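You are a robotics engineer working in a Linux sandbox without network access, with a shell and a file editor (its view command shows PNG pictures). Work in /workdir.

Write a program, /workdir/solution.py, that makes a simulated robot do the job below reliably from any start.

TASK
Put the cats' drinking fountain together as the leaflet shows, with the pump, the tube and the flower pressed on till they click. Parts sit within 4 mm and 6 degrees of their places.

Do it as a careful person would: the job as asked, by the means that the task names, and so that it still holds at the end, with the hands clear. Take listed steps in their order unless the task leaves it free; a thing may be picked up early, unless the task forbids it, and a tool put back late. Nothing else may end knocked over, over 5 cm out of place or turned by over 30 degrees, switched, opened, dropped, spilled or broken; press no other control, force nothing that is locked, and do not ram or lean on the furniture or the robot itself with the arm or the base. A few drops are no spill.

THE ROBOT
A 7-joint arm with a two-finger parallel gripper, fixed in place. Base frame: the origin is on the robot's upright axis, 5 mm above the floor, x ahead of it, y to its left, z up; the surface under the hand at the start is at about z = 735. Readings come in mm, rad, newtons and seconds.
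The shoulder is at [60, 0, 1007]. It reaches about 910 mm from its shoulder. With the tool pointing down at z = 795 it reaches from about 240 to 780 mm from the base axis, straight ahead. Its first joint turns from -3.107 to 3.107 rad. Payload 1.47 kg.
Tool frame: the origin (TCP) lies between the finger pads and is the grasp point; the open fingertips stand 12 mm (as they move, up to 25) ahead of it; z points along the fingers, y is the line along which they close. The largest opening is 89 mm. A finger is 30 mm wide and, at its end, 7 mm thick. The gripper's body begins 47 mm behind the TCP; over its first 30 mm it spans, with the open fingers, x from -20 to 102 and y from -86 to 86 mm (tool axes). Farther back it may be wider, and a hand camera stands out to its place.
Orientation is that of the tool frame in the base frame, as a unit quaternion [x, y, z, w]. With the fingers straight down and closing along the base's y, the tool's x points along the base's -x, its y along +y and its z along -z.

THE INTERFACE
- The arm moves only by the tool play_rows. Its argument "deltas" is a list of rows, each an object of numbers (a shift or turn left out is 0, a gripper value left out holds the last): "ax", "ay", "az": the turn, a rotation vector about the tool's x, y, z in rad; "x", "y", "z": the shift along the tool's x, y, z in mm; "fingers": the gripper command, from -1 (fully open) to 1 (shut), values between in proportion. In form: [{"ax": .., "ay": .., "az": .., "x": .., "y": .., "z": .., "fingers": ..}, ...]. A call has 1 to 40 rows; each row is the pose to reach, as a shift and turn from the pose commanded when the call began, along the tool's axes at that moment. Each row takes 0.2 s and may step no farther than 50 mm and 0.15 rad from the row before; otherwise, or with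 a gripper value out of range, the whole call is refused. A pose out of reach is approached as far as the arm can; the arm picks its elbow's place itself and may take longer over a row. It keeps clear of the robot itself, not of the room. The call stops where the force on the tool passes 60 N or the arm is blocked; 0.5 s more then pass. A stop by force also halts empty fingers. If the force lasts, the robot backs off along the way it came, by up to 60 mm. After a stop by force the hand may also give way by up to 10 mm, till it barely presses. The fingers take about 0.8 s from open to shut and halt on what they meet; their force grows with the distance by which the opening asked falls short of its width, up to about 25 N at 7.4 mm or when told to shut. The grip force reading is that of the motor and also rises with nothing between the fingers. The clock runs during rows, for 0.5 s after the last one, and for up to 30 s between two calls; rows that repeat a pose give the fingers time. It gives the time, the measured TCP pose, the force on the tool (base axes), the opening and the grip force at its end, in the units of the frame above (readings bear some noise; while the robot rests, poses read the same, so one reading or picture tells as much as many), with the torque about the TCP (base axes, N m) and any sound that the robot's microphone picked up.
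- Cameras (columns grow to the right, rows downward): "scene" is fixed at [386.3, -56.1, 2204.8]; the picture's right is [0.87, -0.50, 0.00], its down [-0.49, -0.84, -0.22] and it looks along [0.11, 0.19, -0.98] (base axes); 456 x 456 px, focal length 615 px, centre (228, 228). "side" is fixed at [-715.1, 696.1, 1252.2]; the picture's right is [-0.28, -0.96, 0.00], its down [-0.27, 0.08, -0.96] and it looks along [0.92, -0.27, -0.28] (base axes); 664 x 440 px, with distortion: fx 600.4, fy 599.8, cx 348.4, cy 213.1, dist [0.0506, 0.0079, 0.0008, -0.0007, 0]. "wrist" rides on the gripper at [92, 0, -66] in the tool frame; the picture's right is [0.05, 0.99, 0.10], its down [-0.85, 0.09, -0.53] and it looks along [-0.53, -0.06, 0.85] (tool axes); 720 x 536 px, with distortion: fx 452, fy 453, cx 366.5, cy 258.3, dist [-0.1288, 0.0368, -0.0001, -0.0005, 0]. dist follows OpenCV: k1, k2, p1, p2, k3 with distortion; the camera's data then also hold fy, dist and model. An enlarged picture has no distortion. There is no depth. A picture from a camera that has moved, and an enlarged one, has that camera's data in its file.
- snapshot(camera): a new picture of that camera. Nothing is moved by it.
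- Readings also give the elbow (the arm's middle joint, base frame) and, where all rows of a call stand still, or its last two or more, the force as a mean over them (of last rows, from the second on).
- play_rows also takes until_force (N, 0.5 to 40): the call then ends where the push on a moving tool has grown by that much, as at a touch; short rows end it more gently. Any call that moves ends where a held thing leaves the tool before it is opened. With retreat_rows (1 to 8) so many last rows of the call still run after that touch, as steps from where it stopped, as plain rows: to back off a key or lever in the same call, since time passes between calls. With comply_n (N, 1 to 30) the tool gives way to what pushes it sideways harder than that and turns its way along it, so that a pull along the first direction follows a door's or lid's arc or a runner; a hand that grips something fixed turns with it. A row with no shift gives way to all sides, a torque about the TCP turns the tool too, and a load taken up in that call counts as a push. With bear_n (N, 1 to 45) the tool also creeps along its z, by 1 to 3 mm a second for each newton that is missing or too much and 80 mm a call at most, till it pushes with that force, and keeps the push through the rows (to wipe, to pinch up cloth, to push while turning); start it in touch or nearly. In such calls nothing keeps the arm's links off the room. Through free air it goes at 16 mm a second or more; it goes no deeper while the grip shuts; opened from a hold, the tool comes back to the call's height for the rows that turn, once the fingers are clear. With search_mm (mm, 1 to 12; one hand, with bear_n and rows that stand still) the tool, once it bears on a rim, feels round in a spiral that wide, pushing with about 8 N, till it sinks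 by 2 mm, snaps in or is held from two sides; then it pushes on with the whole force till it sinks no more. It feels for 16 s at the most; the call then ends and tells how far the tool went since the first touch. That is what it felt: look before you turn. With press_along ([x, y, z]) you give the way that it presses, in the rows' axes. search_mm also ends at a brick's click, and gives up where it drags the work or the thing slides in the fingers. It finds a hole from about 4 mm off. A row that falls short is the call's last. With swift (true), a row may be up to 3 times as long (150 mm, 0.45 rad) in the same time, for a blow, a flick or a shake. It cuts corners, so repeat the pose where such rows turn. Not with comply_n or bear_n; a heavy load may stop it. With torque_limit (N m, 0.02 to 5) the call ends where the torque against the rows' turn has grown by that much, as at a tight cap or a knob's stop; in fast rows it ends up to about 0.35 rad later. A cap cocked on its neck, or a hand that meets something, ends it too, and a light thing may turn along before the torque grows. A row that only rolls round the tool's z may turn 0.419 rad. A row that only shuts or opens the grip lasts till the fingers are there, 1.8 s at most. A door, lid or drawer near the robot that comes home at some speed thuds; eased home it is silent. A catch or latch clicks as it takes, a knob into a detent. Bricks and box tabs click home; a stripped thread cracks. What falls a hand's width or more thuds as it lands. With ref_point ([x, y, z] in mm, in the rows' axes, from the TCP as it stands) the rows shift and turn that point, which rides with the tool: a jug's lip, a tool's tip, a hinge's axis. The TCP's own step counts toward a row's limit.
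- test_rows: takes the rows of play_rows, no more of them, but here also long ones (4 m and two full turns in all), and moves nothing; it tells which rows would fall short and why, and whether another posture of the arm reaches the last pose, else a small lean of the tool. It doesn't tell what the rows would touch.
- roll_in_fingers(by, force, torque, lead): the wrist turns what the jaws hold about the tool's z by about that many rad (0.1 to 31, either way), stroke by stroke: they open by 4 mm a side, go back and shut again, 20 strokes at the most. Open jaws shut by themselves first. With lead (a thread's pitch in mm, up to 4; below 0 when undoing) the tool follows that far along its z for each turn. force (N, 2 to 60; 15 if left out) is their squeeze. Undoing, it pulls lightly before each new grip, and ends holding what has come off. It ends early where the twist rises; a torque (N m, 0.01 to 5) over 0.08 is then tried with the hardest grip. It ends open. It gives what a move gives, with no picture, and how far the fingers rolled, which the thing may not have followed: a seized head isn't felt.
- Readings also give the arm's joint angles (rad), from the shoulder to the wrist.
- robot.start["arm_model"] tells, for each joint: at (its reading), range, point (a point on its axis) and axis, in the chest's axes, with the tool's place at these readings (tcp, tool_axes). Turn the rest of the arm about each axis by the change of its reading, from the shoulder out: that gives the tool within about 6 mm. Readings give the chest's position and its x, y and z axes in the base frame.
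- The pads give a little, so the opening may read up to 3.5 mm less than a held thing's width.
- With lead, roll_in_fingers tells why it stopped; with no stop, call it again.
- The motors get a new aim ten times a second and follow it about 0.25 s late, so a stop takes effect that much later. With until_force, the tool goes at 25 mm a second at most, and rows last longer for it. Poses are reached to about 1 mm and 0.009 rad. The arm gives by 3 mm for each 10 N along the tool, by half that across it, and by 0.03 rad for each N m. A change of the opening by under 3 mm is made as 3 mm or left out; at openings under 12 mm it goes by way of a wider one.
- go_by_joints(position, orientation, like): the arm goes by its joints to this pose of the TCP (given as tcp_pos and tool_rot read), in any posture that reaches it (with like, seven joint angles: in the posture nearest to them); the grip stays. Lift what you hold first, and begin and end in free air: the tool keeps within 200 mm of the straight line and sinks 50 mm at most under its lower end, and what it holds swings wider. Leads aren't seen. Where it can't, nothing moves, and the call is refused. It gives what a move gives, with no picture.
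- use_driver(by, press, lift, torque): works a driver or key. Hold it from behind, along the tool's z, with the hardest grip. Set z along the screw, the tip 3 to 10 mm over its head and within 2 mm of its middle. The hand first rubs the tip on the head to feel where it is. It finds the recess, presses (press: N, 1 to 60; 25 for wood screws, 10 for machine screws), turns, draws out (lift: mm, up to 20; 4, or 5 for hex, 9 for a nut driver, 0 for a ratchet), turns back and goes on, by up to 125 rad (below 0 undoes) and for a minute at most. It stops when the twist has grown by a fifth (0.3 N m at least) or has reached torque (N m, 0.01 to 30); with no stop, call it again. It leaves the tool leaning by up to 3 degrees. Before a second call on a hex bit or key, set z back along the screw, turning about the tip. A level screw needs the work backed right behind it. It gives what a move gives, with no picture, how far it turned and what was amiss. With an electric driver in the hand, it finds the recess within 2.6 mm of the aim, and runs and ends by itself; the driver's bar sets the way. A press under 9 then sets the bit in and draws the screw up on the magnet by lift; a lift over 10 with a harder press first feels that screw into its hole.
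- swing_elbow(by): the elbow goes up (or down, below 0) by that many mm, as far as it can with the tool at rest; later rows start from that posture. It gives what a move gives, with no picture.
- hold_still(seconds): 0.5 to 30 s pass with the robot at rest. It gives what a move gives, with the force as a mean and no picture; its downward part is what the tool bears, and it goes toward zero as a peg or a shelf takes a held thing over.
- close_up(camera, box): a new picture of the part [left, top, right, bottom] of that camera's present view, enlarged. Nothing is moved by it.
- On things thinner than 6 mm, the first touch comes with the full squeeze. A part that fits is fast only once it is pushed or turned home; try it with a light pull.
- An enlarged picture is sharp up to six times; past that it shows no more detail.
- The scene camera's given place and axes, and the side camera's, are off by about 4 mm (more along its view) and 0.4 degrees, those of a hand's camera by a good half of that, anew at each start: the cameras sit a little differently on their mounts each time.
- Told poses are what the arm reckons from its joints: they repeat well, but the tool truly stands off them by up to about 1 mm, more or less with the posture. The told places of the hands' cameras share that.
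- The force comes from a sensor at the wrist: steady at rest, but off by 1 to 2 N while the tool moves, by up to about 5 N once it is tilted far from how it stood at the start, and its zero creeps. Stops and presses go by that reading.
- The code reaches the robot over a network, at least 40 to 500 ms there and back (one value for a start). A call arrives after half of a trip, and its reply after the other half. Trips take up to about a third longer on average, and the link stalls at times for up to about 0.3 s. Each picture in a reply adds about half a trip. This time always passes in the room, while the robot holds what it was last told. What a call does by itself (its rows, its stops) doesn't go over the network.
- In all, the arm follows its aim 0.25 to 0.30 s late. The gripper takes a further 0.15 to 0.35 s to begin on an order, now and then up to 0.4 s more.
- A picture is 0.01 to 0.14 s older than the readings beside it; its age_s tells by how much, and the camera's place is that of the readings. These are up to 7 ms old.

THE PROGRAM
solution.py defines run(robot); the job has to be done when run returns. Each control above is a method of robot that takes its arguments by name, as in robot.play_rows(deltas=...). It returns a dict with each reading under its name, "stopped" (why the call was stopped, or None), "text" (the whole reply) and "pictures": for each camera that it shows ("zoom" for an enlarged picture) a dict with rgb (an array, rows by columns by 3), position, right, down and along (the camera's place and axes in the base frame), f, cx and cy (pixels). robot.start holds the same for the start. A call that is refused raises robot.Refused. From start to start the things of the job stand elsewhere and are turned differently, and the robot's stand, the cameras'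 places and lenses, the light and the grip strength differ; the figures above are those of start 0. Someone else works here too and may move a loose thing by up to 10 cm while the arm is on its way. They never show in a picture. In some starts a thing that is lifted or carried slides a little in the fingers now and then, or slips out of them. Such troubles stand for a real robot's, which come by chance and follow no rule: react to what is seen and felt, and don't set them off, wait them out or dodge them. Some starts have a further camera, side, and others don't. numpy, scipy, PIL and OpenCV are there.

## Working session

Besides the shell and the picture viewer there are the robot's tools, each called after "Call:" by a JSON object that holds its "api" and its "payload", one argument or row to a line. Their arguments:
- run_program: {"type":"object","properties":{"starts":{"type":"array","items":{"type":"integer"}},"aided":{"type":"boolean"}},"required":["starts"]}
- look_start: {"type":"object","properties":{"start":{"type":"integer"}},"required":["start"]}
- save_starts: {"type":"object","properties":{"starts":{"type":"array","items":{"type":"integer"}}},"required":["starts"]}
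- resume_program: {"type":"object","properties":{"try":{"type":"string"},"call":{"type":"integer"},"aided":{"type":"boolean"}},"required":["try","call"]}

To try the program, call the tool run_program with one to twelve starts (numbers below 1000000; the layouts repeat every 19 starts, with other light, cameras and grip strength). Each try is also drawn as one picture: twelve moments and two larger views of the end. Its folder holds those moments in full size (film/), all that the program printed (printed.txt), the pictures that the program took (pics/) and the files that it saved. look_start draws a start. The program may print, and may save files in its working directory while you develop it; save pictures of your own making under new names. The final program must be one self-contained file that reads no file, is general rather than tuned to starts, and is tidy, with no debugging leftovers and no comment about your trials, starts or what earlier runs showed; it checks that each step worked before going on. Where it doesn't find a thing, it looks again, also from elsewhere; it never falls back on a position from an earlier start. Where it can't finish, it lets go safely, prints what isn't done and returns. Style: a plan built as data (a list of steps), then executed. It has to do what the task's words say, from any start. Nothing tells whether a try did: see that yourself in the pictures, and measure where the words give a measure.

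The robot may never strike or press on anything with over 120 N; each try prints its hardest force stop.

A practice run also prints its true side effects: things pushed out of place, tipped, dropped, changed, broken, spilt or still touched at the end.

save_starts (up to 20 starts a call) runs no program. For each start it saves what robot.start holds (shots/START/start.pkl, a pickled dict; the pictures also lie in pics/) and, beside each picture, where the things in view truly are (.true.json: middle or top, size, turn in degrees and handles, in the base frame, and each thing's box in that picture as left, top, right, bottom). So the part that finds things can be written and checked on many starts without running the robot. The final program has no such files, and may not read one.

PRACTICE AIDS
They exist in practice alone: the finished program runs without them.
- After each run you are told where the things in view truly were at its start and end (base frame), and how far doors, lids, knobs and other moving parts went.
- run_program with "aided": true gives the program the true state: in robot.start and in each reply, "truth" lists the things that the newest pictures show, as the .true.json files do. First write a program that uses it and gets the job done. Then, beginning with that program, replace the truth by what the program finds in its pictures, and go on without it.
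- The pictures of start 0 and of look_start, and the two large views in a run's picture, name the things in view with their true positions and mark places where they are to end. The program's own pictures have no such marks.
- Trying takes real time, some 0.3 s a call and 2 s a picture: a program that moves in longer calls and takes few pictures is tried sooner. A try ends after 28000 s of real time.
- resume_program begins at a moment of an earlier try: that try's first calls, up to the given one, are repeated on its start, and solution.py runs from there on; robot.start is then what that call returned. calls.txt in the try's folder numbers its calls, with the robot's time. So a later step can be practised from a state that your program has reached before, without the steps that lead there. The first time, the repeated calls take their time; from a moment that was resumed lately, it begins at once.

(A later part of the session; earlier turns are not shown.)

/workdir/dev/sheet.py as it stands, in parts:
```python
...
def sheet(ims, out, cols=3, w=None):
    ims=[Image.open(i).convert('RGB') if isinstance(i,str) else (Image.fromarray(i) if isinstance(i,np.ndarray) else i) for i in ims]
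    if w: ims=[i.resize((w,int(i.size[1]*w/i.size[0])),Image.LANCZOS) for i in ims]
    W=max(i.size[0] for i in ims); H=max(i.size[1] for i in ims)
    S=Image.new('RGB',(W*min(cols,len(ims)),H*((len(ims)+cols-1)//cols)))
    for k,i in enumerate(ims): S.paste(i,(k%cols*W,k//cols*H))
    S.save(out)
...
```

View /workdir/pics/a.png

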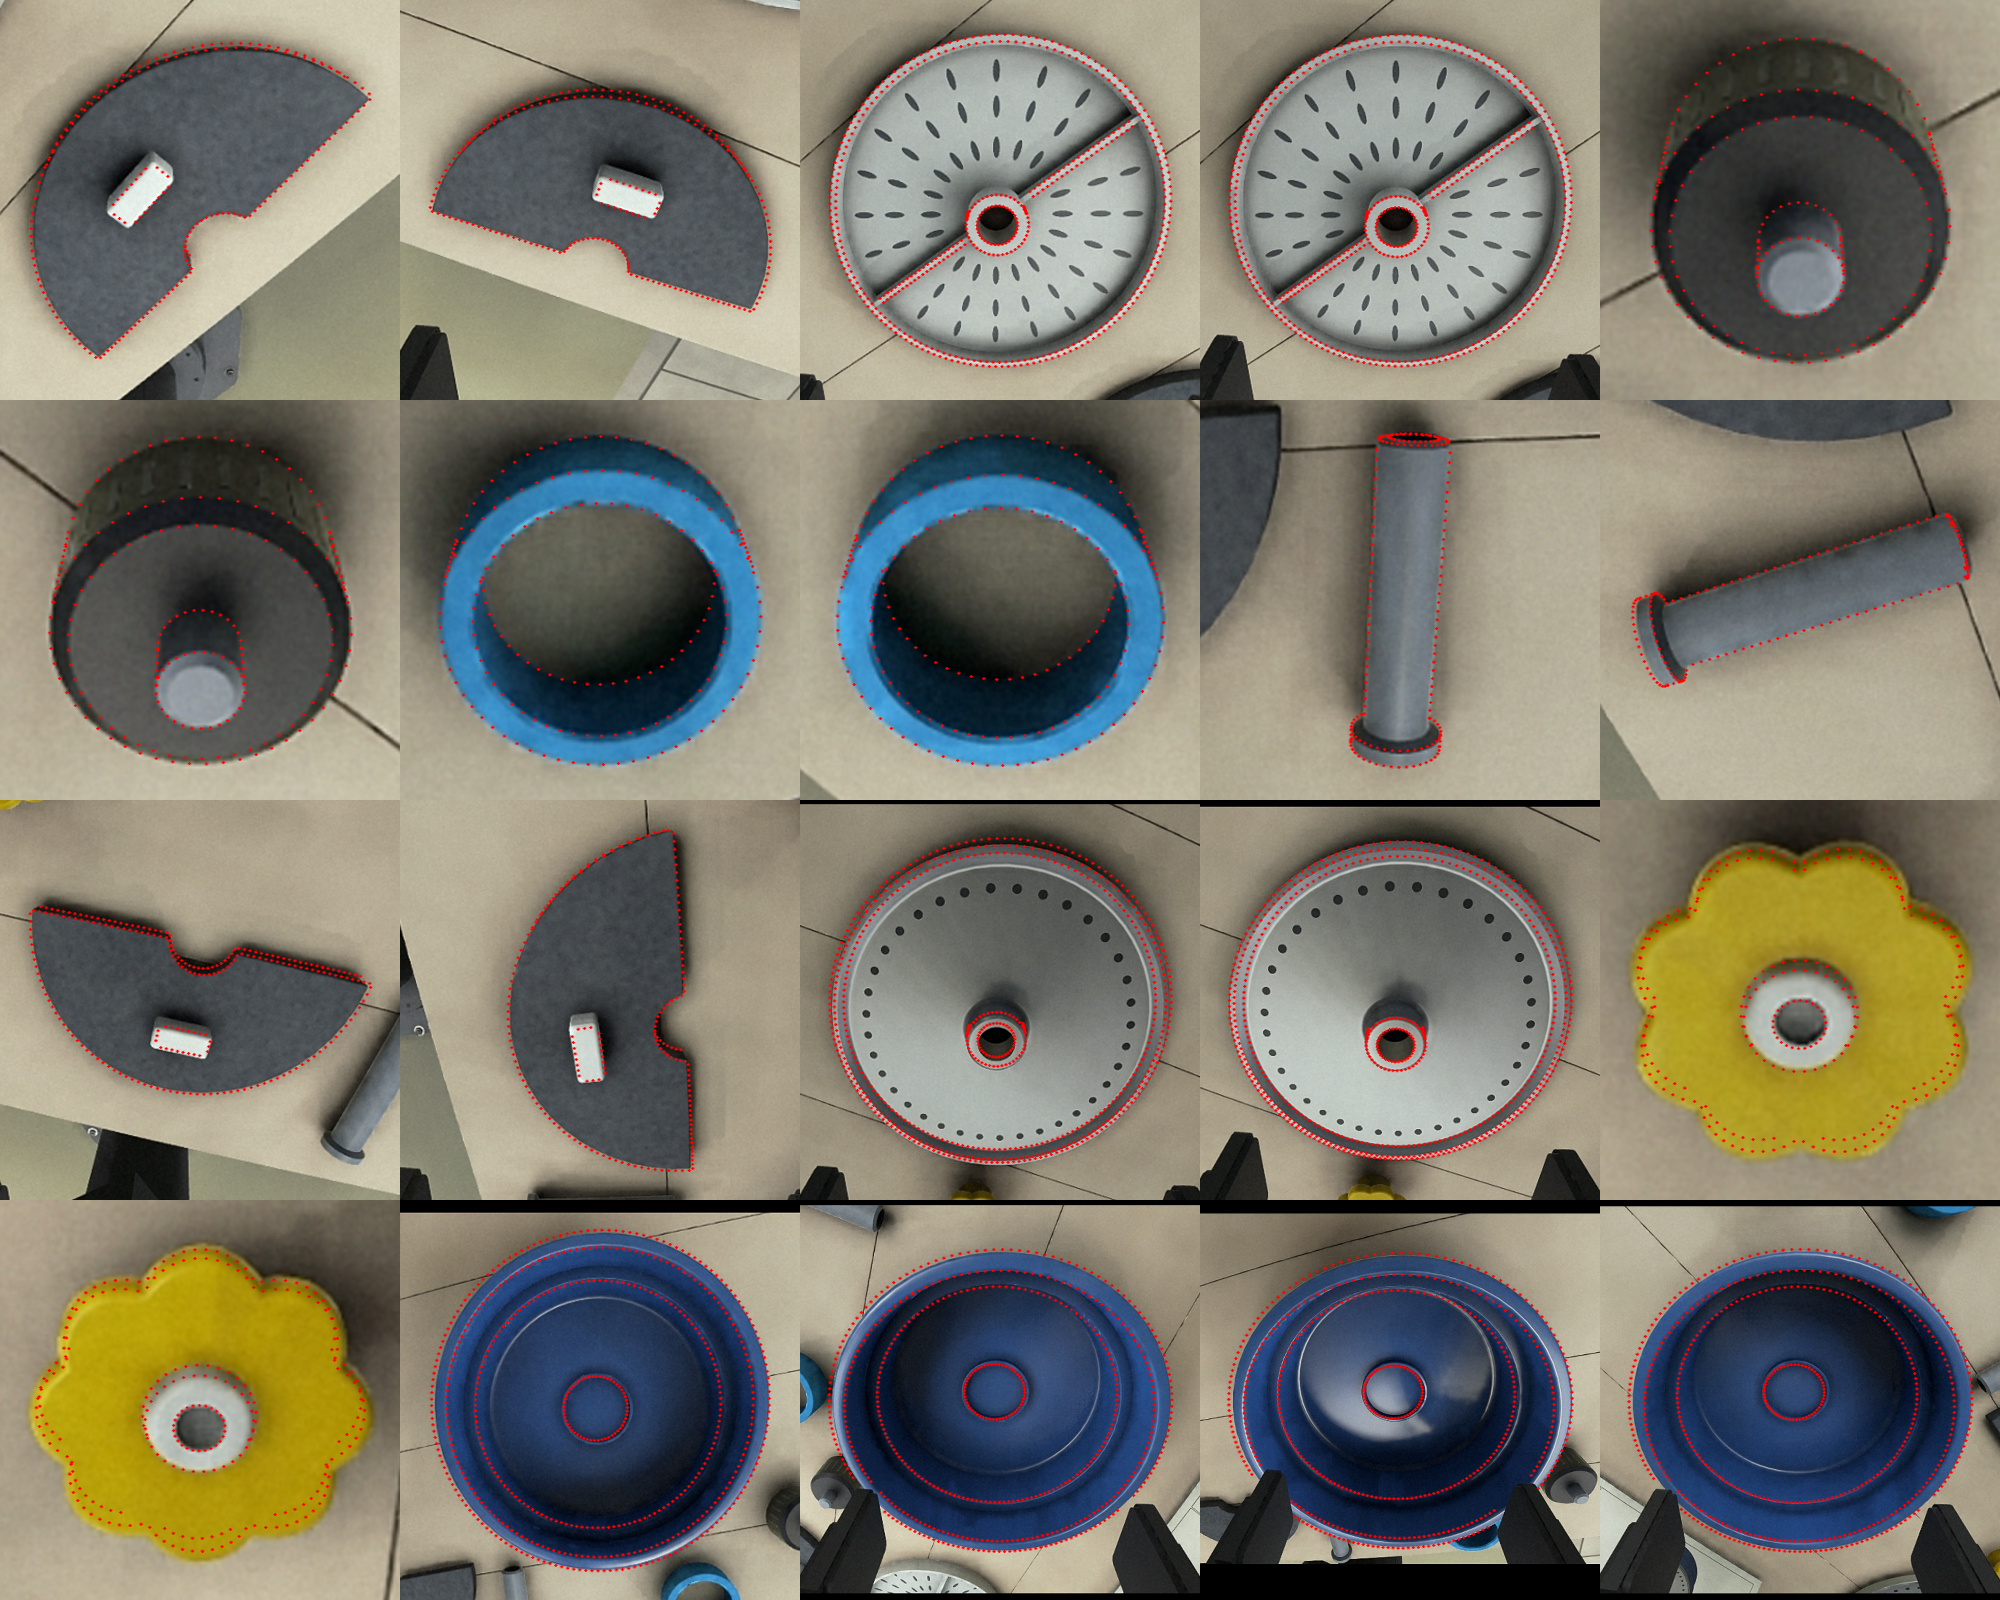

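```bash
cd /workdir && ls . src dev runs | head -100 && cat src/10_geometry.py
```

```text
.:
dev
pics
runs
shots
solution.py
src
start0

dev:
base0.py
base1.py
col.py
lib.py
meas.py
meas2.py
sheet.py
t1.py

runs:
002_start0
003_start12
004_start12
005_start12
006_start12
009_start19
009_start20
009_start21
009_start22
009_start23
009_start24
009_start25
009_start26
009_start27
009_start28
009_start34
009_start35

src:
10_geometry.py
20_shapes.py
30_vision.py
"""Puts the cats' drinking fountain together, part by part, in the leaflet's order.

The scene camera finds the parts by colour and outline. The hand camera, calibrated on the
bowl, fits a model to each part's edges: on the table, in the fingers and in its seat. Grips are
chosen for reach and clearance. Seating is checked by touch, by sight and by the click.
Lengths are in mm, angles in rad, poses are 4 x 4 matrices in the base frame.
"""
from dataclasses import dataclass, field

import cv2
import numpy as np
from scipy.spatial.transform import Rotation

# ---------------------------------------------------------------------------- geometry

UP = np.array([0.0, 0.0, 1.0])


def unit(v):
    return v / np.maximum(np.linalg.norm(v, axis=-1, keepdims=True), 1e-9)


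def wrap(angle):
    return (angle + np.pi) % (2 * np.pi) - np.pi


def heading(angle):
    """The level unit vector(s) of the given direction(s)."""
    return np.stack([np.cos(angle), np.sin(angle), np.zeros_like(angle, dtype=float)], axis=-1)


def direction(v):
    return np.arctan2(v[1], v[0])


def around(count):
    return np.arange(count) * 2 * np.pi / count


def ramp(value, zero, one):
    return np.clip((value - zero) / (one - zero), 0, 1)


def shift(x, y, z):
    pose = np.eye(4)
    pose[:3, 3] = x, y, z
    return pose


def turn(x, y, z):
    """The pose of a rotation vector."""
    pose = np.eye(4)
    pose[:3, :3] = cv2.Rodrigues(np.array([x, y, z], float))[0]
    return pose


def inverse(pose):
    return np.linalg.inv(pose)


def apply(pose, points):
    return np.asarray(points) @ pose[:3, :3].T + pose[:3, 3]


def rotation_vector(pose):
    return Rotation.from_matrix(pose[:3, :3]).as_rotvec()


def raised(pose, height):
    return shift(0, 0, height) @ pose


def turned_about(pose, point, rotation):
    return shift(*point) @ turn(*rotation) @ shift(*-np.asarray(point)) @ pose


def tilt_of(pose):
    return np.arccos(np.clip(pose[2, 2], -1, 1))


def level_gap(a, b):
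    return np.linalg.norm(a[:2, 3] - b[:2, 3])


def difference(a, b):
    """Distance and angle between two poses."""
    return np.linalg.norm(a[:3, 3] - b[:3, 3]), np.linalg.norm(rotation_vector(inverse(a) @ b))
```

```bash
cd /workdir && cat src/20_shapes.py src/30_vision.py
```

```text
# ---------------------------------------------------------------------------- the parts' shapes
# Each part is described at its nominal size, standing on its origin with z up.


def beyond(*excess):
    """Signed distance to a solid, from how far a point exceeds each of its bounds."""
    excess = np.stack(np.broadcast_arrays(*excess))
    return np.sqrt((np.maximum(excess, 0) ** 2).sum(0)) + np.minimum(excess.max(0), 0)


def outside(value, low, high):
    return np.maximum(low - value, value - high)


def ring(inner, outer, low, high, y_from=None):
    """Distance function of an upright ring or disc, optionally cut off at y_from."""
    def distance(p):
        radial = outside(np.hypot(p[..., 0], p[..., 1]), inner or -outer, outer)
        if y_from is not None:
            radial = np.maximum(radial, y_from - p[..., 1])
        return beyond(radial, outside(p[..., 2], low, high))
    return distance


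def box(xs, ys, zs):
    """Distance function of a box."""
    return lambda p: beyond(*(outside(p[..., k], *span) for k, span in enumerate((xs, ys, zs))))


def curve(points, rounding=0.0):
    """Edge samples along a polyline: rows of place, tangent and the edge's rounding radius."""
    points = np.asarray(points, float)
    middles, tangents = (points[1:] + points[:-1]) / 2, unit(np.diff(points, axis=0))
    return np.c_[middles, tangents, np.full(len(middles), rounding)]


def circle(radius, height, rounding=0.0, span=(0, 2 * np.pi)):
    count = int((20 + 1.5 * radius) * (span[1] - span[0]) / (2 * np.pi))
    angles = span[0] + (np.arange(count) + 0.5) * (span[1] - span[0]) / count
    return np.c_[radius * heading(angles) + height * UP, heading(angles + np.pi / 2),
                 np.full(count, rounding)]


def line(a, b, spacing=3.0):
    return curve(np.linspace(a, b, 2 + int(np.linalg.norm(np.subtract(a, b)) / spacing)))


def petals(height):
    angles = np.linspace(0, 2 * np.pi, 97)
    radius = 22.3 + 3.9 * np.abs(np.cos(4 * angles)) ** 0.8
    return curve(radius[:, None] * heading(angles) + height * UP)


def half_moon(height):
    outer, notch, cut = 82.7, 16.6, 2.6
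    edges = [circle(r, height, span=(np.arcsin(cut / r), np.pi - np.arcsin(cut / r)))
             for r in (outer, notch)]
    return np.vstack(edges + [line((k * notch, cut, height), (k * outer, cut, height)) for k in (-1, 1)])


TAB_Y = 46.3


def tab_top():
    return np.vstack([line((-11, TAB_Y + k * 5.7, 25.6), (11, TAB_Y + k * 5.7, 25.6)) for k in (-1, 1)]
                     + [line((k * 12.7, TAB_Y - 4, 25.6), (k * 12.7, TAB_Y + 4, 25.6)) for k in (-1, 1)])


@dataclass
class Shape:
    colour: str
    radius: float
    height: float
    solids: list                # distance functions
    edges: list                 # edges that show in a picture
    walls: list                 # (radius, low, high) of cylinders, whose outlines show too
    period: float = 0.0         # the turn after which it looks the same; 0 if it is round
    rests: tuple = ((0.0, 0.0),)  # (tilt, height of the origin) in which it can lie

    def distance(self, points):
        return np.min([solid(points) for solid in self.solids], axis=0)


SHAPES = {
    "bowl": Shape(
        "blue", 97.3, 78,
        [ring(0, 89, 0, 8), ring(79, 89, 0, 46), ring(88.8, 97, 40, 77.5), ring(22.8, 26, 0, 13.5)],
        [circle(95.3, 76, 2.0), circle(90.5, 76, -2.0), circle(79, 46), circle(22.8, 13.5)],
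        []),
    "pump": Shape(
        "black", 22, 44,
        [ring(0, 22, 0, 27), ring(0, 19, 0, 30), ring(0, 6, 0, 42.5)],
        [circle(22, 27), circle(19, 30), circle(6, 42.5), circle(6, 30), circle(22, 1)],
        [(22, 1, 27), (6, 30, 42.5)],
        rests=((0, 0), (np.pi / 2, 22))),
    "sponge": Shape(
        "blue", 29, 24,
        [ring(22.8, 28.8, 0, 23.3)],
        [circle(28.8, 23.4), circle(22.8, 23), circle(28.8, 0.6), circle(22.8, 1)],
        [(29, 1, 23)],
        rests=((0, 0), (np.pi / 2, 29))),
    "tube": Shape(
        "grey", 12.5, 85,
        [ring(6.3, 12.5, 0, 5), ring(6.3, 9, 0, 84)],
        [circle(12.5, 0), circle(12.5, 5), circle(8.5, 84.5), circle(6.2, 85)],
        [(9, 8, 83), (12.5, 0, 5)],
        rests=((0, 0), (np.pi / 2 + 0.045, 12.7))),
    "basket": Shape(
        "light", 87.4, 28,
        [ring(9.7, 87, 0, 4), ring(84, 87, 0, 15), ring(9.7, 15, 0, 27.5),
         box((14, 85), (-1.5, 1.5), (0, 14)), box((-85, -14), (-1.5, 1.5), (0, 14))],
        [circle(87, 15), circle(84, 15), circle(9.7, 27.5), circle(15, 27.5)]
        + [line((k * 20, y, 14), (k * 80, y, 14)) for k in (-1, 1) for y in (-1.5, 1.5)],
        [(15, 8, 27)], period=np.pi),
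    "filter": Shape(
        "dark", 82.7, 26,
        [ring(16.6, 82.7, 0, 12, y_from=2.6), box((-12.7, 12.7), (TAB_Y - 5.7, TAB_Y + 5.7), (0, 25.6))],
        [half_moon(12), half_moon(0), tab_top()],
        [], period=2 * np.pi),
    "dish": Shape(
        "grey", 97.3, 32,
        [ring(9.7, 97, 0, 7), ring(94, 97, 0, 14), ring(9.7, 15.5, 0, 31)],
        [circle(97, 14), circle(94, 14.5), circle(9.7, 31.5), circle(15.5, 31), circle(91, 7.5)],
        [(15.5, 14, 30)]),
    "flower": Shape(
        "yellow", 26, 27,
        [ring(0, 14, 0, 18), ring(0, 22, 17, 23), ring(4, 8.5, 17, 26)],
        [petals(22), petals(18), circle(4, 27), circle(8.5, 25.8), circle(9, 23), circle(14, 0)],
        [], period=np.pi / 4,
        rests=((0, 0), (np.pi, 27), (1.0, 11.8))),
}


@dataclass(eq=False)
class Part:
    kind: str
    pose: np.ndarray = None     # where it was last seen; None while that is unknown
    scale: float = 1.0
    seated: bool = False
    clicked: bool = False
    misses: list = field(default_factory=list)  # places where it was looked for in vain

    @property
    def shape(self):
        return SHAPES[self.kind]

    @property
    def middle(self):
        """Its middle, in its own frame."""
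        return self.scale * np.array([0, 42 if self.kind == "filter" else 0, self.shape.height / 2])

    def distance(self, points, pose=None):
        local = apply(inverse(self.pose if pose is None else pose), points)
        return self.scale * self.shape.distance(local / self.scale)


def fingertip(opening):
    """How far the fingertips stand ahead of the TCP; they swing on 55 mm links."""
    return np.sqrt(55.0 ** 2 - ((opening - 18) / 2) ** 2) - 30


def finger_boxes(opening):
    """Pads, fingers and knuckles as (x, y, z) spans in the tool frame."""
    half, tip = opening / 2, fingertip(opening)
    pieces = ((15.5, 0, 7.5, 0, 20), (15.5, 0, 14, 17, 52), (18, 3, 33, 50, 95))
    return [((-x, x), sorted((side * (half + near), side * (half + far))), (tip - back, tip - front))
            for x, near, far, front, back in pieces for side in (-1, 1)]


# ---------------------------------------------------------------------------- fitting shapes to edges

SIGHT_STEPS = np.geomspace(1.2, 130, 36)
LEVEL, SPATIAL = (0, 1, 5), (0, 1, 2, 3, 4, 5)    # free axes of a fit: shifts, then turns


class View:
    """A picture with its camera. A hand camera's view also knows where the fingers are."""

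    def __init__(self, picture, correction=np.eye(4), tool=None, opening=0.0):
        self.told = np.eye(4)
        self.told[:3] = np.transpose([picture[k] for k in ("right", "down", "along", "position")])
        self.pose = self.told @ correction
        self.focal = np.array([picture["f"], picture.get("fy", picture["f"])])
        self.centre = np.array([picture["cx"], picture["cy"]]) - 0.5
        self.distortion = np.array(picture.get("dist", np.zeros(5)), float)
        self.tool, self.opening = tool, opening
        self.rgb = np.asarray(picture["rgb"], np.float32)
        self.size = np.array(self.rgb.shape[1::-1])
        self.tones = cv2.GaussianBlur(np.log(self.rgb + 30), (0, 0), 0.8)
        self._grain = None

    @property
    def eye(self):
        return self.pose[:3, 3]

    def project(self, points):
        local = (points - self.eye) @ self.pose[:3, :3]
        x, y = np.moveaxis(local[..., :2] / np.maximum(local[..., 2:], 1.0), -1, 0)
        k1, k2, p1, p2, k3 = self.distortion
        rr = np.minimum(x * x + y * y, 1.8)
        radial = 1 + rr * (k1 + rr * (k2 + rr * k3))
        bent = [x * radial + 2 * p1 * x * y + p2 * (rr + 2 * x * x),
                y * radial + 2 * p2 * x * y + p1 * (rr + 2 * y * y)]
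        return np.stack(bent, axis=-1) * self.focal + self.centre

    def rays(self, pixels):
        bent = ((np.asarray(pixels, float) - self.centre) / self.focal).reshape(-1, 1, 2)
        flat = cv2.undistortPoints(bent, np.eye(3), self.distortion).reshape(-1, 2)
        return unit(np.c_[flat, np.ones(len(flat))] @ self.pose[:3, :3].T)

    def on_level(self, pixels, height):
        """Where the pixels' rays meet a level plane."""
        rays = self.rays(pixels)
        return self.eye + rays * (height - self.eye[2]) / np.minimum(rays[:, 2:], -0.02)

    def shows(self, pixels, margin=4):
        return np.all((pixels > margin) & (pixels < self.size - 1 - margin), axis=-1)

    @property
    def grain(self):
        """Edge strength (0 to 1) times cosine and sine of twice the edge's direction."""
        if self._grain is None:
            soft = cv2.GaussianBlur(self.tones, (0, 0), 1.0)
            gx, gy = (cv2.Sobel(soft, cv2.CV_32F, k, 1 - k) / 8 for k in (1, 0))
            power = (gx * gx + gy * gy).mean(2) + 0.02 ** 2
            grain = np.dstack([(gx * gx - gy * gy).mean(2) / power, (2 * gx * gy).mean(2) / power])
            self._grain = cv2.GaussianBlur(grain, (0, 0), 1.2)
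        return self._grain


def sample(image, pixels):
    """Image values at a two-dimensional array of pixel places."""
    return cv2.remap(image, pixels.astype(np.float32), None, cv2.INTER_LINEAR,
                     borderMode=cv2.BORDER_REPLICATE)


def visible_edges(view, part, pose, others=()):
    """The part's edge points that the view shows: places, pixels and normals in the picture."""
    shape = part.shape
    eye = apply(inverse(pose), view.eye) / part.scale
    edges = list(shape.edges)
    for radius, low, high in shape.walls:
        if np.hypot(*eye[:2]) > 1.5 * radius:
            spread = np.arccos(radius / np.hypot(*eye[:2]))
            feet = radius * heading(direction(eye) + np.array([-spread, spread]))
            edges += [line(foot + low * UP, foot + high * UP, 2.5) for foot in feet]
    edges = np.vstack(edges)
    local, tangents = edges[:, :3], edges[:, 3:6]
    sight = unit(eye - local)
    local = local + edges[:, 6:] * unit(np.cross(tangents, sight))
    lines = local[:, None] + sight[:, None] * SIGHT_STEPS[:, None]
    placed = pose @ np.diag([part.scale] * 3 + [1.0])
    points = apply(placed, local)
    pixels = view.project(points)
    seen = view.shows(pixels) & (shape.distance(lines).min(1) > -0.25)
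    lines = apply(placed, lines)
    for other in others:
        seen[seen] = other.distance(lines[seen]).min(1) > -0.25
    if view.tool is not None:
        for spans in finger_boxes(view.opening):
            corners = np.stack(np.meshgrid(*spans), axis=-1).reshape(-1, 3)
            ends = apply(inverse(view.tool), np.vstack([view.eye, points]))
            step = ends[1:] - ends[0] + 1e-9
            limits = np.sort([(corners.min(0) - 1 - ends[0]) / step, (corners.max(0) + 1 - ends[0]) / step], axis=0)
            seen &= limits[0].max(1) > np.minimum(limits[1].min(1), 1)
    along = unit(view.project(apply(placed, local + 0.1 * tangents)) - pixels)
    return points[seen], pixels[seen], (along[:, ::-1] * [1, -1])[seen]


def edge_offsets(view, pixels, normals, reach):
    """How far along its normal each pixel is from an edge of the picture, and how clear that is."""
    steps = np.arange(-reach - 1.5, reach + 1.6, 0.5)
    across = pixels[:, None] + normals[:, None] * steps[:, None]
    along = (normals[:, ::-1] * [1, -1])[:, None]
    profile = np.mean([sample(view.tones, across + k * along) for k in (-2, 0, 2)], axis=0)
    slope = np.sqrt(((profile[:, 2:] - profile[:, :-2]) ** 2).mean(2))
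    before, here, after = slope[:, :-2], slope[:, 1:-1], slope[:, 2:]
    steps = steps[2:-2]
    merit = np.where((here >= before) & (here > after), here, 0) * np.exp(-(steps / reach) ** 2)
    rows, best = np.arange(len(pixels)), merit.argmax(1)
    before, here, after = before[rows, best], here[rows, best], after[rows, best]
    fine = 0.25 * (after - before) / np.maximum(2 * here - before - after, 1e-6)
    return steps[best] + np.clip(fine, -0.5, 0.5), ramp(here, 0.006, 0.035) * (merit[rows, best] > 0)


def nudged(pose, pivot, step):
    return shift(*step[:3]) @ turned_about(pose, pivot, step[3:])


def edge_equations(view, part, pose, others, reach):
    """Edge points, their offsets and weights, and how each offset follows its point's place."""
    points, pixels, normals = visible_edges(view, part, pose, others)
    if len(points) < 12:
        return points[:0], np.zeros(0), np.zeros(0), points[:0]
    offsets, clarity = edge_offsets(view, pixels, normals, reach)
    weights = clarity / (1 + (offsets / (0.4 * reach)) ** 2)
    slopes = np.stack([((view.project(points + 0.01 * axis) - pixels) * normals).sum(1) / 0.01
                       for axis in np.eye(3)], axis=1)
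    return points, offsets, weights, slopes


def support(views, part, pose, others=()):
    """The share of the part's edges that the pictures bear out."""
    shares = []
    for view in views:
        points, pixels, normals = visible_edges(view, part, pose, others)
        if len(points) < 12:
            return 0.0
        slack = max(1.2, 0.45 * view.focal[0] / np.linalg.norm(points.mean(0) - view.eye))
        offsets, clarity = edge_offsets(view, pixels, normals, 2.5 * slack)
        shares.append(np.mean((np.abs(offsets) < slack) * ramp(clarity, 0, 0.4)))
    return float(np.mean(shares))


def refine(views, part, pose, free=LEVEL, others=(), reaches=(7, 5, 4, 3, 2.5, 2.5)):
    """Moves the pose along the free axes till the part's edges lie on those of the pictures."""
    free = list(free)
    damping = np.diag([0.3] * 3 + [1500.0] * 3)[np.ix_(free, free)]
    for reach in reaches:
        pivot = apply(pose, part.middle)
        points, offsets, weights, slopes = map(np.concatenate, zip(
            *(edge_equations(view, part, pose, others, reach) for view in views)))
        jacobian = np.c_[slopes, np.cross(points - pivot, slopes)][:, free]
        step = np.zeros(6)
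        step[free] = np.linalg.solve(jacobian.T * weights @ jacobian + damping, jacobian.T @ (weights * offsets))
        pose = nudged(pose, pivot, step)
    return pose


def slide_to_edges(view, part, pose, radius, others=()):
    """The level shift within the radius that best matches the picture's edges: merit and pose."""
    points, pixels, normals = visible_edges(view, part, pose, others)
    if len(points) < 12:
        return 0.0, pose
    middle = points.mean(0)
    pitch = 2.5 * np.linalg.norm(middle - view.eye) / view.focal[0]
    grid = np.arange(-(radius // pitch), radius // pitch + 1) * pitch
    moves = np.stack(np.meshgrid(grid, grid), axis=-1).reshape(-1, 2)
    few = slice(None, None, 1 + len(points) // 150)
    rates = np.stack([view.project(points[few] + axis) - pixels[few] for axis in np.eye(3)[:2]])
    grain = sample(view.grain, pixels[few] + np.tensordot(moves, rates, 1))
    nx, ny = normals[few].T
    merit = (grain[..., 0] * (nx * nx - ny * ny) + grain[..., 1] * 2 * nx * ny).mean(1)
    return merit.max(), shift(*moves[merit.argmax()], 0) @ pose


def best_fit(views, part, guesses, radius, free=LEVEL, others=(), keep=3):
    """The best fit that starts near any of the guesses: its support and pose."""
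    starts = sorted((slide_to_edges(views[0], part, guess, radius, others) for guess in guesses),
                    key=lambda start: -start[0])
    fits = [refine(views, part, pose, free, others) for _, pose in starts[:keep]]
    return max(((support(views, part, pose, others), pose) for pose in fits), key=lambda fit: fit[0])


def calibrate(views, bowl, height_known):
    """Fits the bowl's place and size and the hand camera's seat to views from several sides."""
    spread = np.array([30, 30, 0.2 if height_known else 30, 0.1] + [2.5] * 3 + [0.004] * 3)
    total, start, size = np.zeros(10), bowl.pose, bowl.scale
    for reach in (10, 8, 6, 4, 3, 2.5, 2.5, 2.5):
        matrix, vector = np.diag(4 / spread ** 2), -4 * total / spread ** 2
        for view in views:
            points, offsets, weights, slopes = edge_equations(view, bowl, bowl.pose, (), reach)
            axes = view.pose[:3, :3]
            jacobian = np.c_[slopes, (slopes * (points - bowl.pose[:3, 3])).sum(1) / bowl.scale,
                             -slopes @ axes, -np.cross(points - view.eye, slopes) @ axes]
            matrix += 0.1 * jacobian.T * weights @ jacobian
            vector += 0.1 * jacobian.T @ (weights * offsets)
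        total += np.linalg.solve(matrix, vector)
        bowl.pose, bowl.scale = shift(*total[:3]) @ start, size + total[3]
        correction = shift(*total[4:7]) @ turn(*total[7:])
        for view in views:
            view.pose = view.told @ correction
    return correction
```

```bash
cd /workdir && cat dev/lib.py dev/t1.py dev/base1.py dev/sheet.py; nproc; free -g
```

```text
import glob, pickle, sys, time, numpy as np
sys.path.insert(0,'/workdir/dev')
from sheet import sheet
for f in sorted(glob.glob('/workdir/src/*.py')): exec(compile(open(f).read(),f,'exec'),globals())
np.set_printoptions(suppress=True, precision=2, linewidth=200)
KIND={'bowl':'bowl','sleeve':'sponge','basket':'basket','filter':'filter','dish':'dish','pump':'pump','tube':'tube','spout':'flower','leaflet':'leaflet'}
def kind(t): return KIND[t['name'].split()[-1]]
def true_part(t,s,Z=None):
    k=kind(t); p=Part(k,scale=s); y=np.radians(t['yaw'])
    R=turn(0,0,y)@turn(0,np.radians(92.6 if t['tilt']==93 else t['tilt']),0)
    m=p.middle.copy()
    if k=='filter': m[1]=42.65*s
    p.pose=shift(*t['centre'])@R@shift(*-m)
    if Z is not None: p.pose[2,3]=Z+(12.7*s if t['tilt']>80 else 0)
    return p
def draw(view,items,crop=True,size=400):
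    im=view.rgb.astype(np.uint8); P=[]
    for part,pose,others in items: P.append(visible_edges(view,part,pose,others)[1])
    P=np.vstack(P)
    if crop and len(P):
        c=(P.min(0)+P.max(0))/2; h=(P.max(0)-P.min(0)).max()/2*1.15+4
    else: c=view.size/2; h=view.size.max()/2
    k=size/2/h
    im=cv2.warpAffine(im,np.array([[k,0,size/2-k*c[0]],[0,k,size/2-k*c[1]]]),(size,size),flags=cv2.INTER_CUBIC)
    for u in (P-c)*k+size/2: cv2.circle(im,tuple(np.int32(u*16)),14,(255,0,0),-1,cv2.LINE_AA,4)
    return im
def label(im,s):
    im=np.ascontiguousarray(im); cv2.putText(im,s,(3,14),0,.45,(0,0,0),3); cv2.putText(im,s,(3,14),0,.45,(255,255,0),1); return im
from lib import *
ims=[]
for d in sorted(glob.glob('runs/009*')):
    L=pickle.load(open(d+'/log.pkl','rb')); TT=L[0]['truth']
    tb=[t for t in TT if kind(t)=='bowl'][0]; Z=np.mean([t['foot_top_z'][0] for t in TT if t['tilt']==0]); s=tb['size'][0]/194.6
    bowl=true_part(tb,s,Z); t0=bowl.pose.copy()
    def V(l,c=np.eye(4)):
        T=np.eye(4); T[:3,:3]=l['R']; T[:3,3]=l['p']; return View(l['pic'],c,T,l['w'])
    views=[V(l) for l in L if l['tag']=='bowl']
    t=time.time(); c=calibrate(views,bowl,True)
    print(d[-2:],(bowl.pose-t0)[:3,3],round(bowl.scale/s,4),c[:3,3],rotation_vector(c)*1000,np.array([support([v],bowl,bowl.pose) for v in views]),round(time.time()-t,2))
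    out=[]
    for l in L:
        if 'thing' in l:
            p=true_part(l['thing'],s,Z); v=V(l,c)
            q,pose=best_fit([v],p,[p.pose],10)
            out.append(f"{p.kind[:4]} {q:.2f} {(pose-p.pose)[0,3]:.1f},{(pose-p.pose)[1,3]:.1f}")
            if d.endswith(sys.argv[1]): ims.append(draw(v,[(p,pose,())]))
    print('    ',' | '.join(out[::2]))
    if d.endswith(sys.argv[1]): ims+=[draw(v,[(bowl,bowl.pose,())]) for v in views]
sheet(ims,'pics/a.png',5)
import numpy as np, pickle, time
from scipy.spatial.transform import Rotation as Rot
np.set_printoptions(suppress=True, precision=3, linewidth=200)
SH=np.array([60.,0.])
UP=np.array([0,0,1.])
def wrap(a): return (a+np.pi)%(2*np.pi)-np.pi
def az(p): return np.arctan2(p[1]-SH[1],p[0]-SH[0])
def uv(a): return np.array([np.cos(a),np.sin(a),0])
def down(yaw, tilt=0.0):
    """tool x (camera side) toward yaw; tilt leans the fingers toward yaw"""
    return (Rot.from_euler('z',yaw)*Rot.from_euler('y',-tilt)*Rot.from_euler('x',np.pi)).as_matrix()
def tip(w): return np.sqrt(55**2-((w-18)/2)**2)-30
def split(R):
    swing=Rot.align_vectors([R[:,2]],[-UP])[0]
    x=swing.inv().apply(R[:,0])
    return np.arctan2(x[1],x[0]), swing.as_rotvec()
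class Arm:
    def __init__(s, robot):
        s.robot=robot; s.r=robot.start; s.log=[]
        if 'tcp_pos' not in s.r: s.r=robot.hold_still(seconds=0.5)
        s.ap,s.aR=s.p,s.R
    @property
    def p(s): return np.array(s.r['tcp_pos'],float)
    @property
    def R(s): return Rot.from_quat(s.r['tool_rot']).as_matrix()
    def play(s, rows, **kw):
        s.r=r=s.robot.play_rows(deltas=rows, **kw)
        extra=[l for l in r['text'].split('\n') if l.split(':')[0] not in ('t','tcp_pos','tool_rot','wrist_force','wrist_torque','gripper_width','finger_force','joint angles','elbow','chest position','chest axes') and not l.startswith('joints allow') and not l.startswith('mean force') and not l.startswith('stopped')]
        print('  t',r['t'],len(rows),r['tcp_pos'],'F',r['wrist_force'],'T',r['wrist_torque'],'w',r['gripper_width'],r['finger_force'],(r['stopped'] or '')[:90],extra or '')
        return r
    def follow(s,poses,fingers=None,**kw):
        for i in range(0,len(poses),40):
            rows=[]
            for p,R in poses[i:i+40]:
                row=dict(zip(('x','y','z','ax','ay','az'),map(float,np.r_[s.aR.T@(p-s.ap),Rot.from_matrix(s.aR.T@R).as_rotvec()])))
                if fingers is not None: row['fingers']=float(np.clip(1-2*fingers/89,-1,1))
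                rows.append(row)
            r=s.play(rows,**kw)
            if r['stopped'] or np.linalg.norm(s.p-p)>2 or 'bear_n' in kw or 'comply_n' in kw:
                s.ap=s.p; s.aR=R if Rot.from_matrix(s.R.T@R).magnitude()<0.02 else s.R
                break
            s.ap,s.aR=p,R
        return r
    def move(s,p,R=None,step=40,astep=0.13,hold=0,**kw):
        R=s.aR if R is None else R; p=np.array(p,float)
        w=Rot.from_matrix(s.aR.T@R).as_rotvec()
        n=int(max(1,np.ceil(np.linalg.norm(p-s.ap)/step),np.ceil(np.linalg.norm(w)/astep)))
        return s.follow([(s.ap+(p-s.ap)*k/n,s.aR@Rot.from_rotvec(w*k/n).as_matrix()) for k in list(range(1,n+1))+[n]*hold],**kw)
    def polar(s,p,R):
        y,sw=split(R); a=az(p)
        return np.r_[np.linalg.norm(p[:2]-SH),a,p[2],wrap(y-a),Rot.from_euler('z',-a).apply(sw)]
    def travel(s,p,R,step=35,**kw):
        p=np.array(p,float)
        A,B=s.polar(s.ap,s.aR),s.polar(p,R)
        q7=s.r['joint angles'][6]; A[3]=wrap(A[3]+q7)-q7
        def at(t):
            c=A+(B-A)*t
            return np.r_[SH+c[0]*uv(c[1])[:2],c[2]], Rot.from_rotvec(Rot.from_euler('z',c[1]).apply(c[4:])).as_matrix()@down(c[1]+c[3])
        P=[at(t) for t in np.linspace(0,1,21)]
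        n=max(max(np.linalg.norm(a[0]-b[0])/step,Rot.from_matrix(a[1].T@b[1]).magnitude()/.13) for a,b in zip(P,P[1:]))*20
        n=max(1,int(np.ceil(n)))
        r=s.follow([at(k/n) for k in range(1,n+1)],**kw)
        print('     q',r['joint angles'],'err',s.p-p)
        return r
    def grip(s,w):
        return s.play([{'fingers':float(np.clip(1-2*w/89,-1,1))}])
    def snap(s,cam='wrist',tag=''):
        r=s.robot.snapshot(camera=cam)
        s.log.append(dict(tag=tag,cam=cam,pic=r['pictures'][cam],p=s.p,R=s.R,q=s.r['joint angles'],w=s.r['gripper_width'],truth=r.get('truth')))
        return r
    def truth(s,name,cam='wrist',tag=''):
        T=[t for t in s.snap(cam,tag or name)['truth'] if name in t['name']]
        print('TRUTH',tag,[(t['name'],t['centre'],t['yaw'],t['tilt'],t['foot_top_z']) for t in T])
        return T
    def zoom(s,cam,P,half,tag=''):
        L=[l for l in s.log if l['cam']==cam]
        c=L[-1]['pic'] if L else s.snap(cam)['pictures'][cam]
        d=np.array(P)-c['position']; z=d@c['along']
        u=c['cx']+c['f']*(d@c['right'])/z; v=c['cy']+c['f']*(d@c['down'])/z; h=c['f']*half/z
        H,W=c['rgb'].shape[:2]
        r=s.robot.close_up(camera=cam,box=[int(max(0,u-h*W/H)),int(max(0,v-h)),int(min(W,u+h*W/H)),int(min(H,v+h))])
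        s.log.append(dict(tag=tag,cam=cam+'zoom',pic=r['pictures']['zoom'],p=s.p,R=s.R,truth=r.get('truth')))
        return r
    def save(s): pickle.dump(s.log,open('log.pkl','wb'))
import sys, numpy as np
from PIL import Image
def sheet(ims, out, cols=3, w=None):
    ims=[Image.open(i).convert('RGB') if isinstance(i,str) else (Image.fromarray(i) if isinstance(i,np.ndarray) else i) for i in ims]
    if w: ims=[i.resize((w,int(i.size[1]*w/i.size[0])),Image.LANCZOS) for i in ims]
    W=max(i.size[0] for i in ims); H=max(i.size[1] for i in ims)
    S=Image.new('RGB',(W*min(cols,len(ims)),H*((len(ims)+cols-1)//cols)))
    for k,i in enumerate(ims): S.paste(i,(k%cols*W,k//cols*H))
    S.save(out)
if __name__=='__main__':
    sheet(sys.argv[4:],sys.argv[1],int(sys.argv[2]),int(sys.argv[3]) or None)
2
               total        used        free      shared  buff/cache   available
Mem:               3           0           2           0           1           3
Swap:              0           0           0
```

```bash
cd /workdir && cat > dev/v1.py <<'E'
from lib import *
L=pickle.load(open('runs/003_start12/log.pkl','rb'))
ims=[l['pic']['rgb'] for l in L if l['cam']=='wristzoom']
print([l['tag'] for l in L if l['cam']=='wristzoom'])
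sheet(ims,'pics/a.png',4,480)
E
python3 dev/v1.py
```

```text
['fountain bowl', 'fountain bowl', 'fountain pump', 'fountain pump', 'drinking dish', 'drinking dish', 'flower spout', 'flower spout', 'sponge sleeve', 'sponge sleeve', 'riser tube', 'riser tube', 'charcoal filter', 'charcoal filter', 'filter basket', 'filter basket']
```

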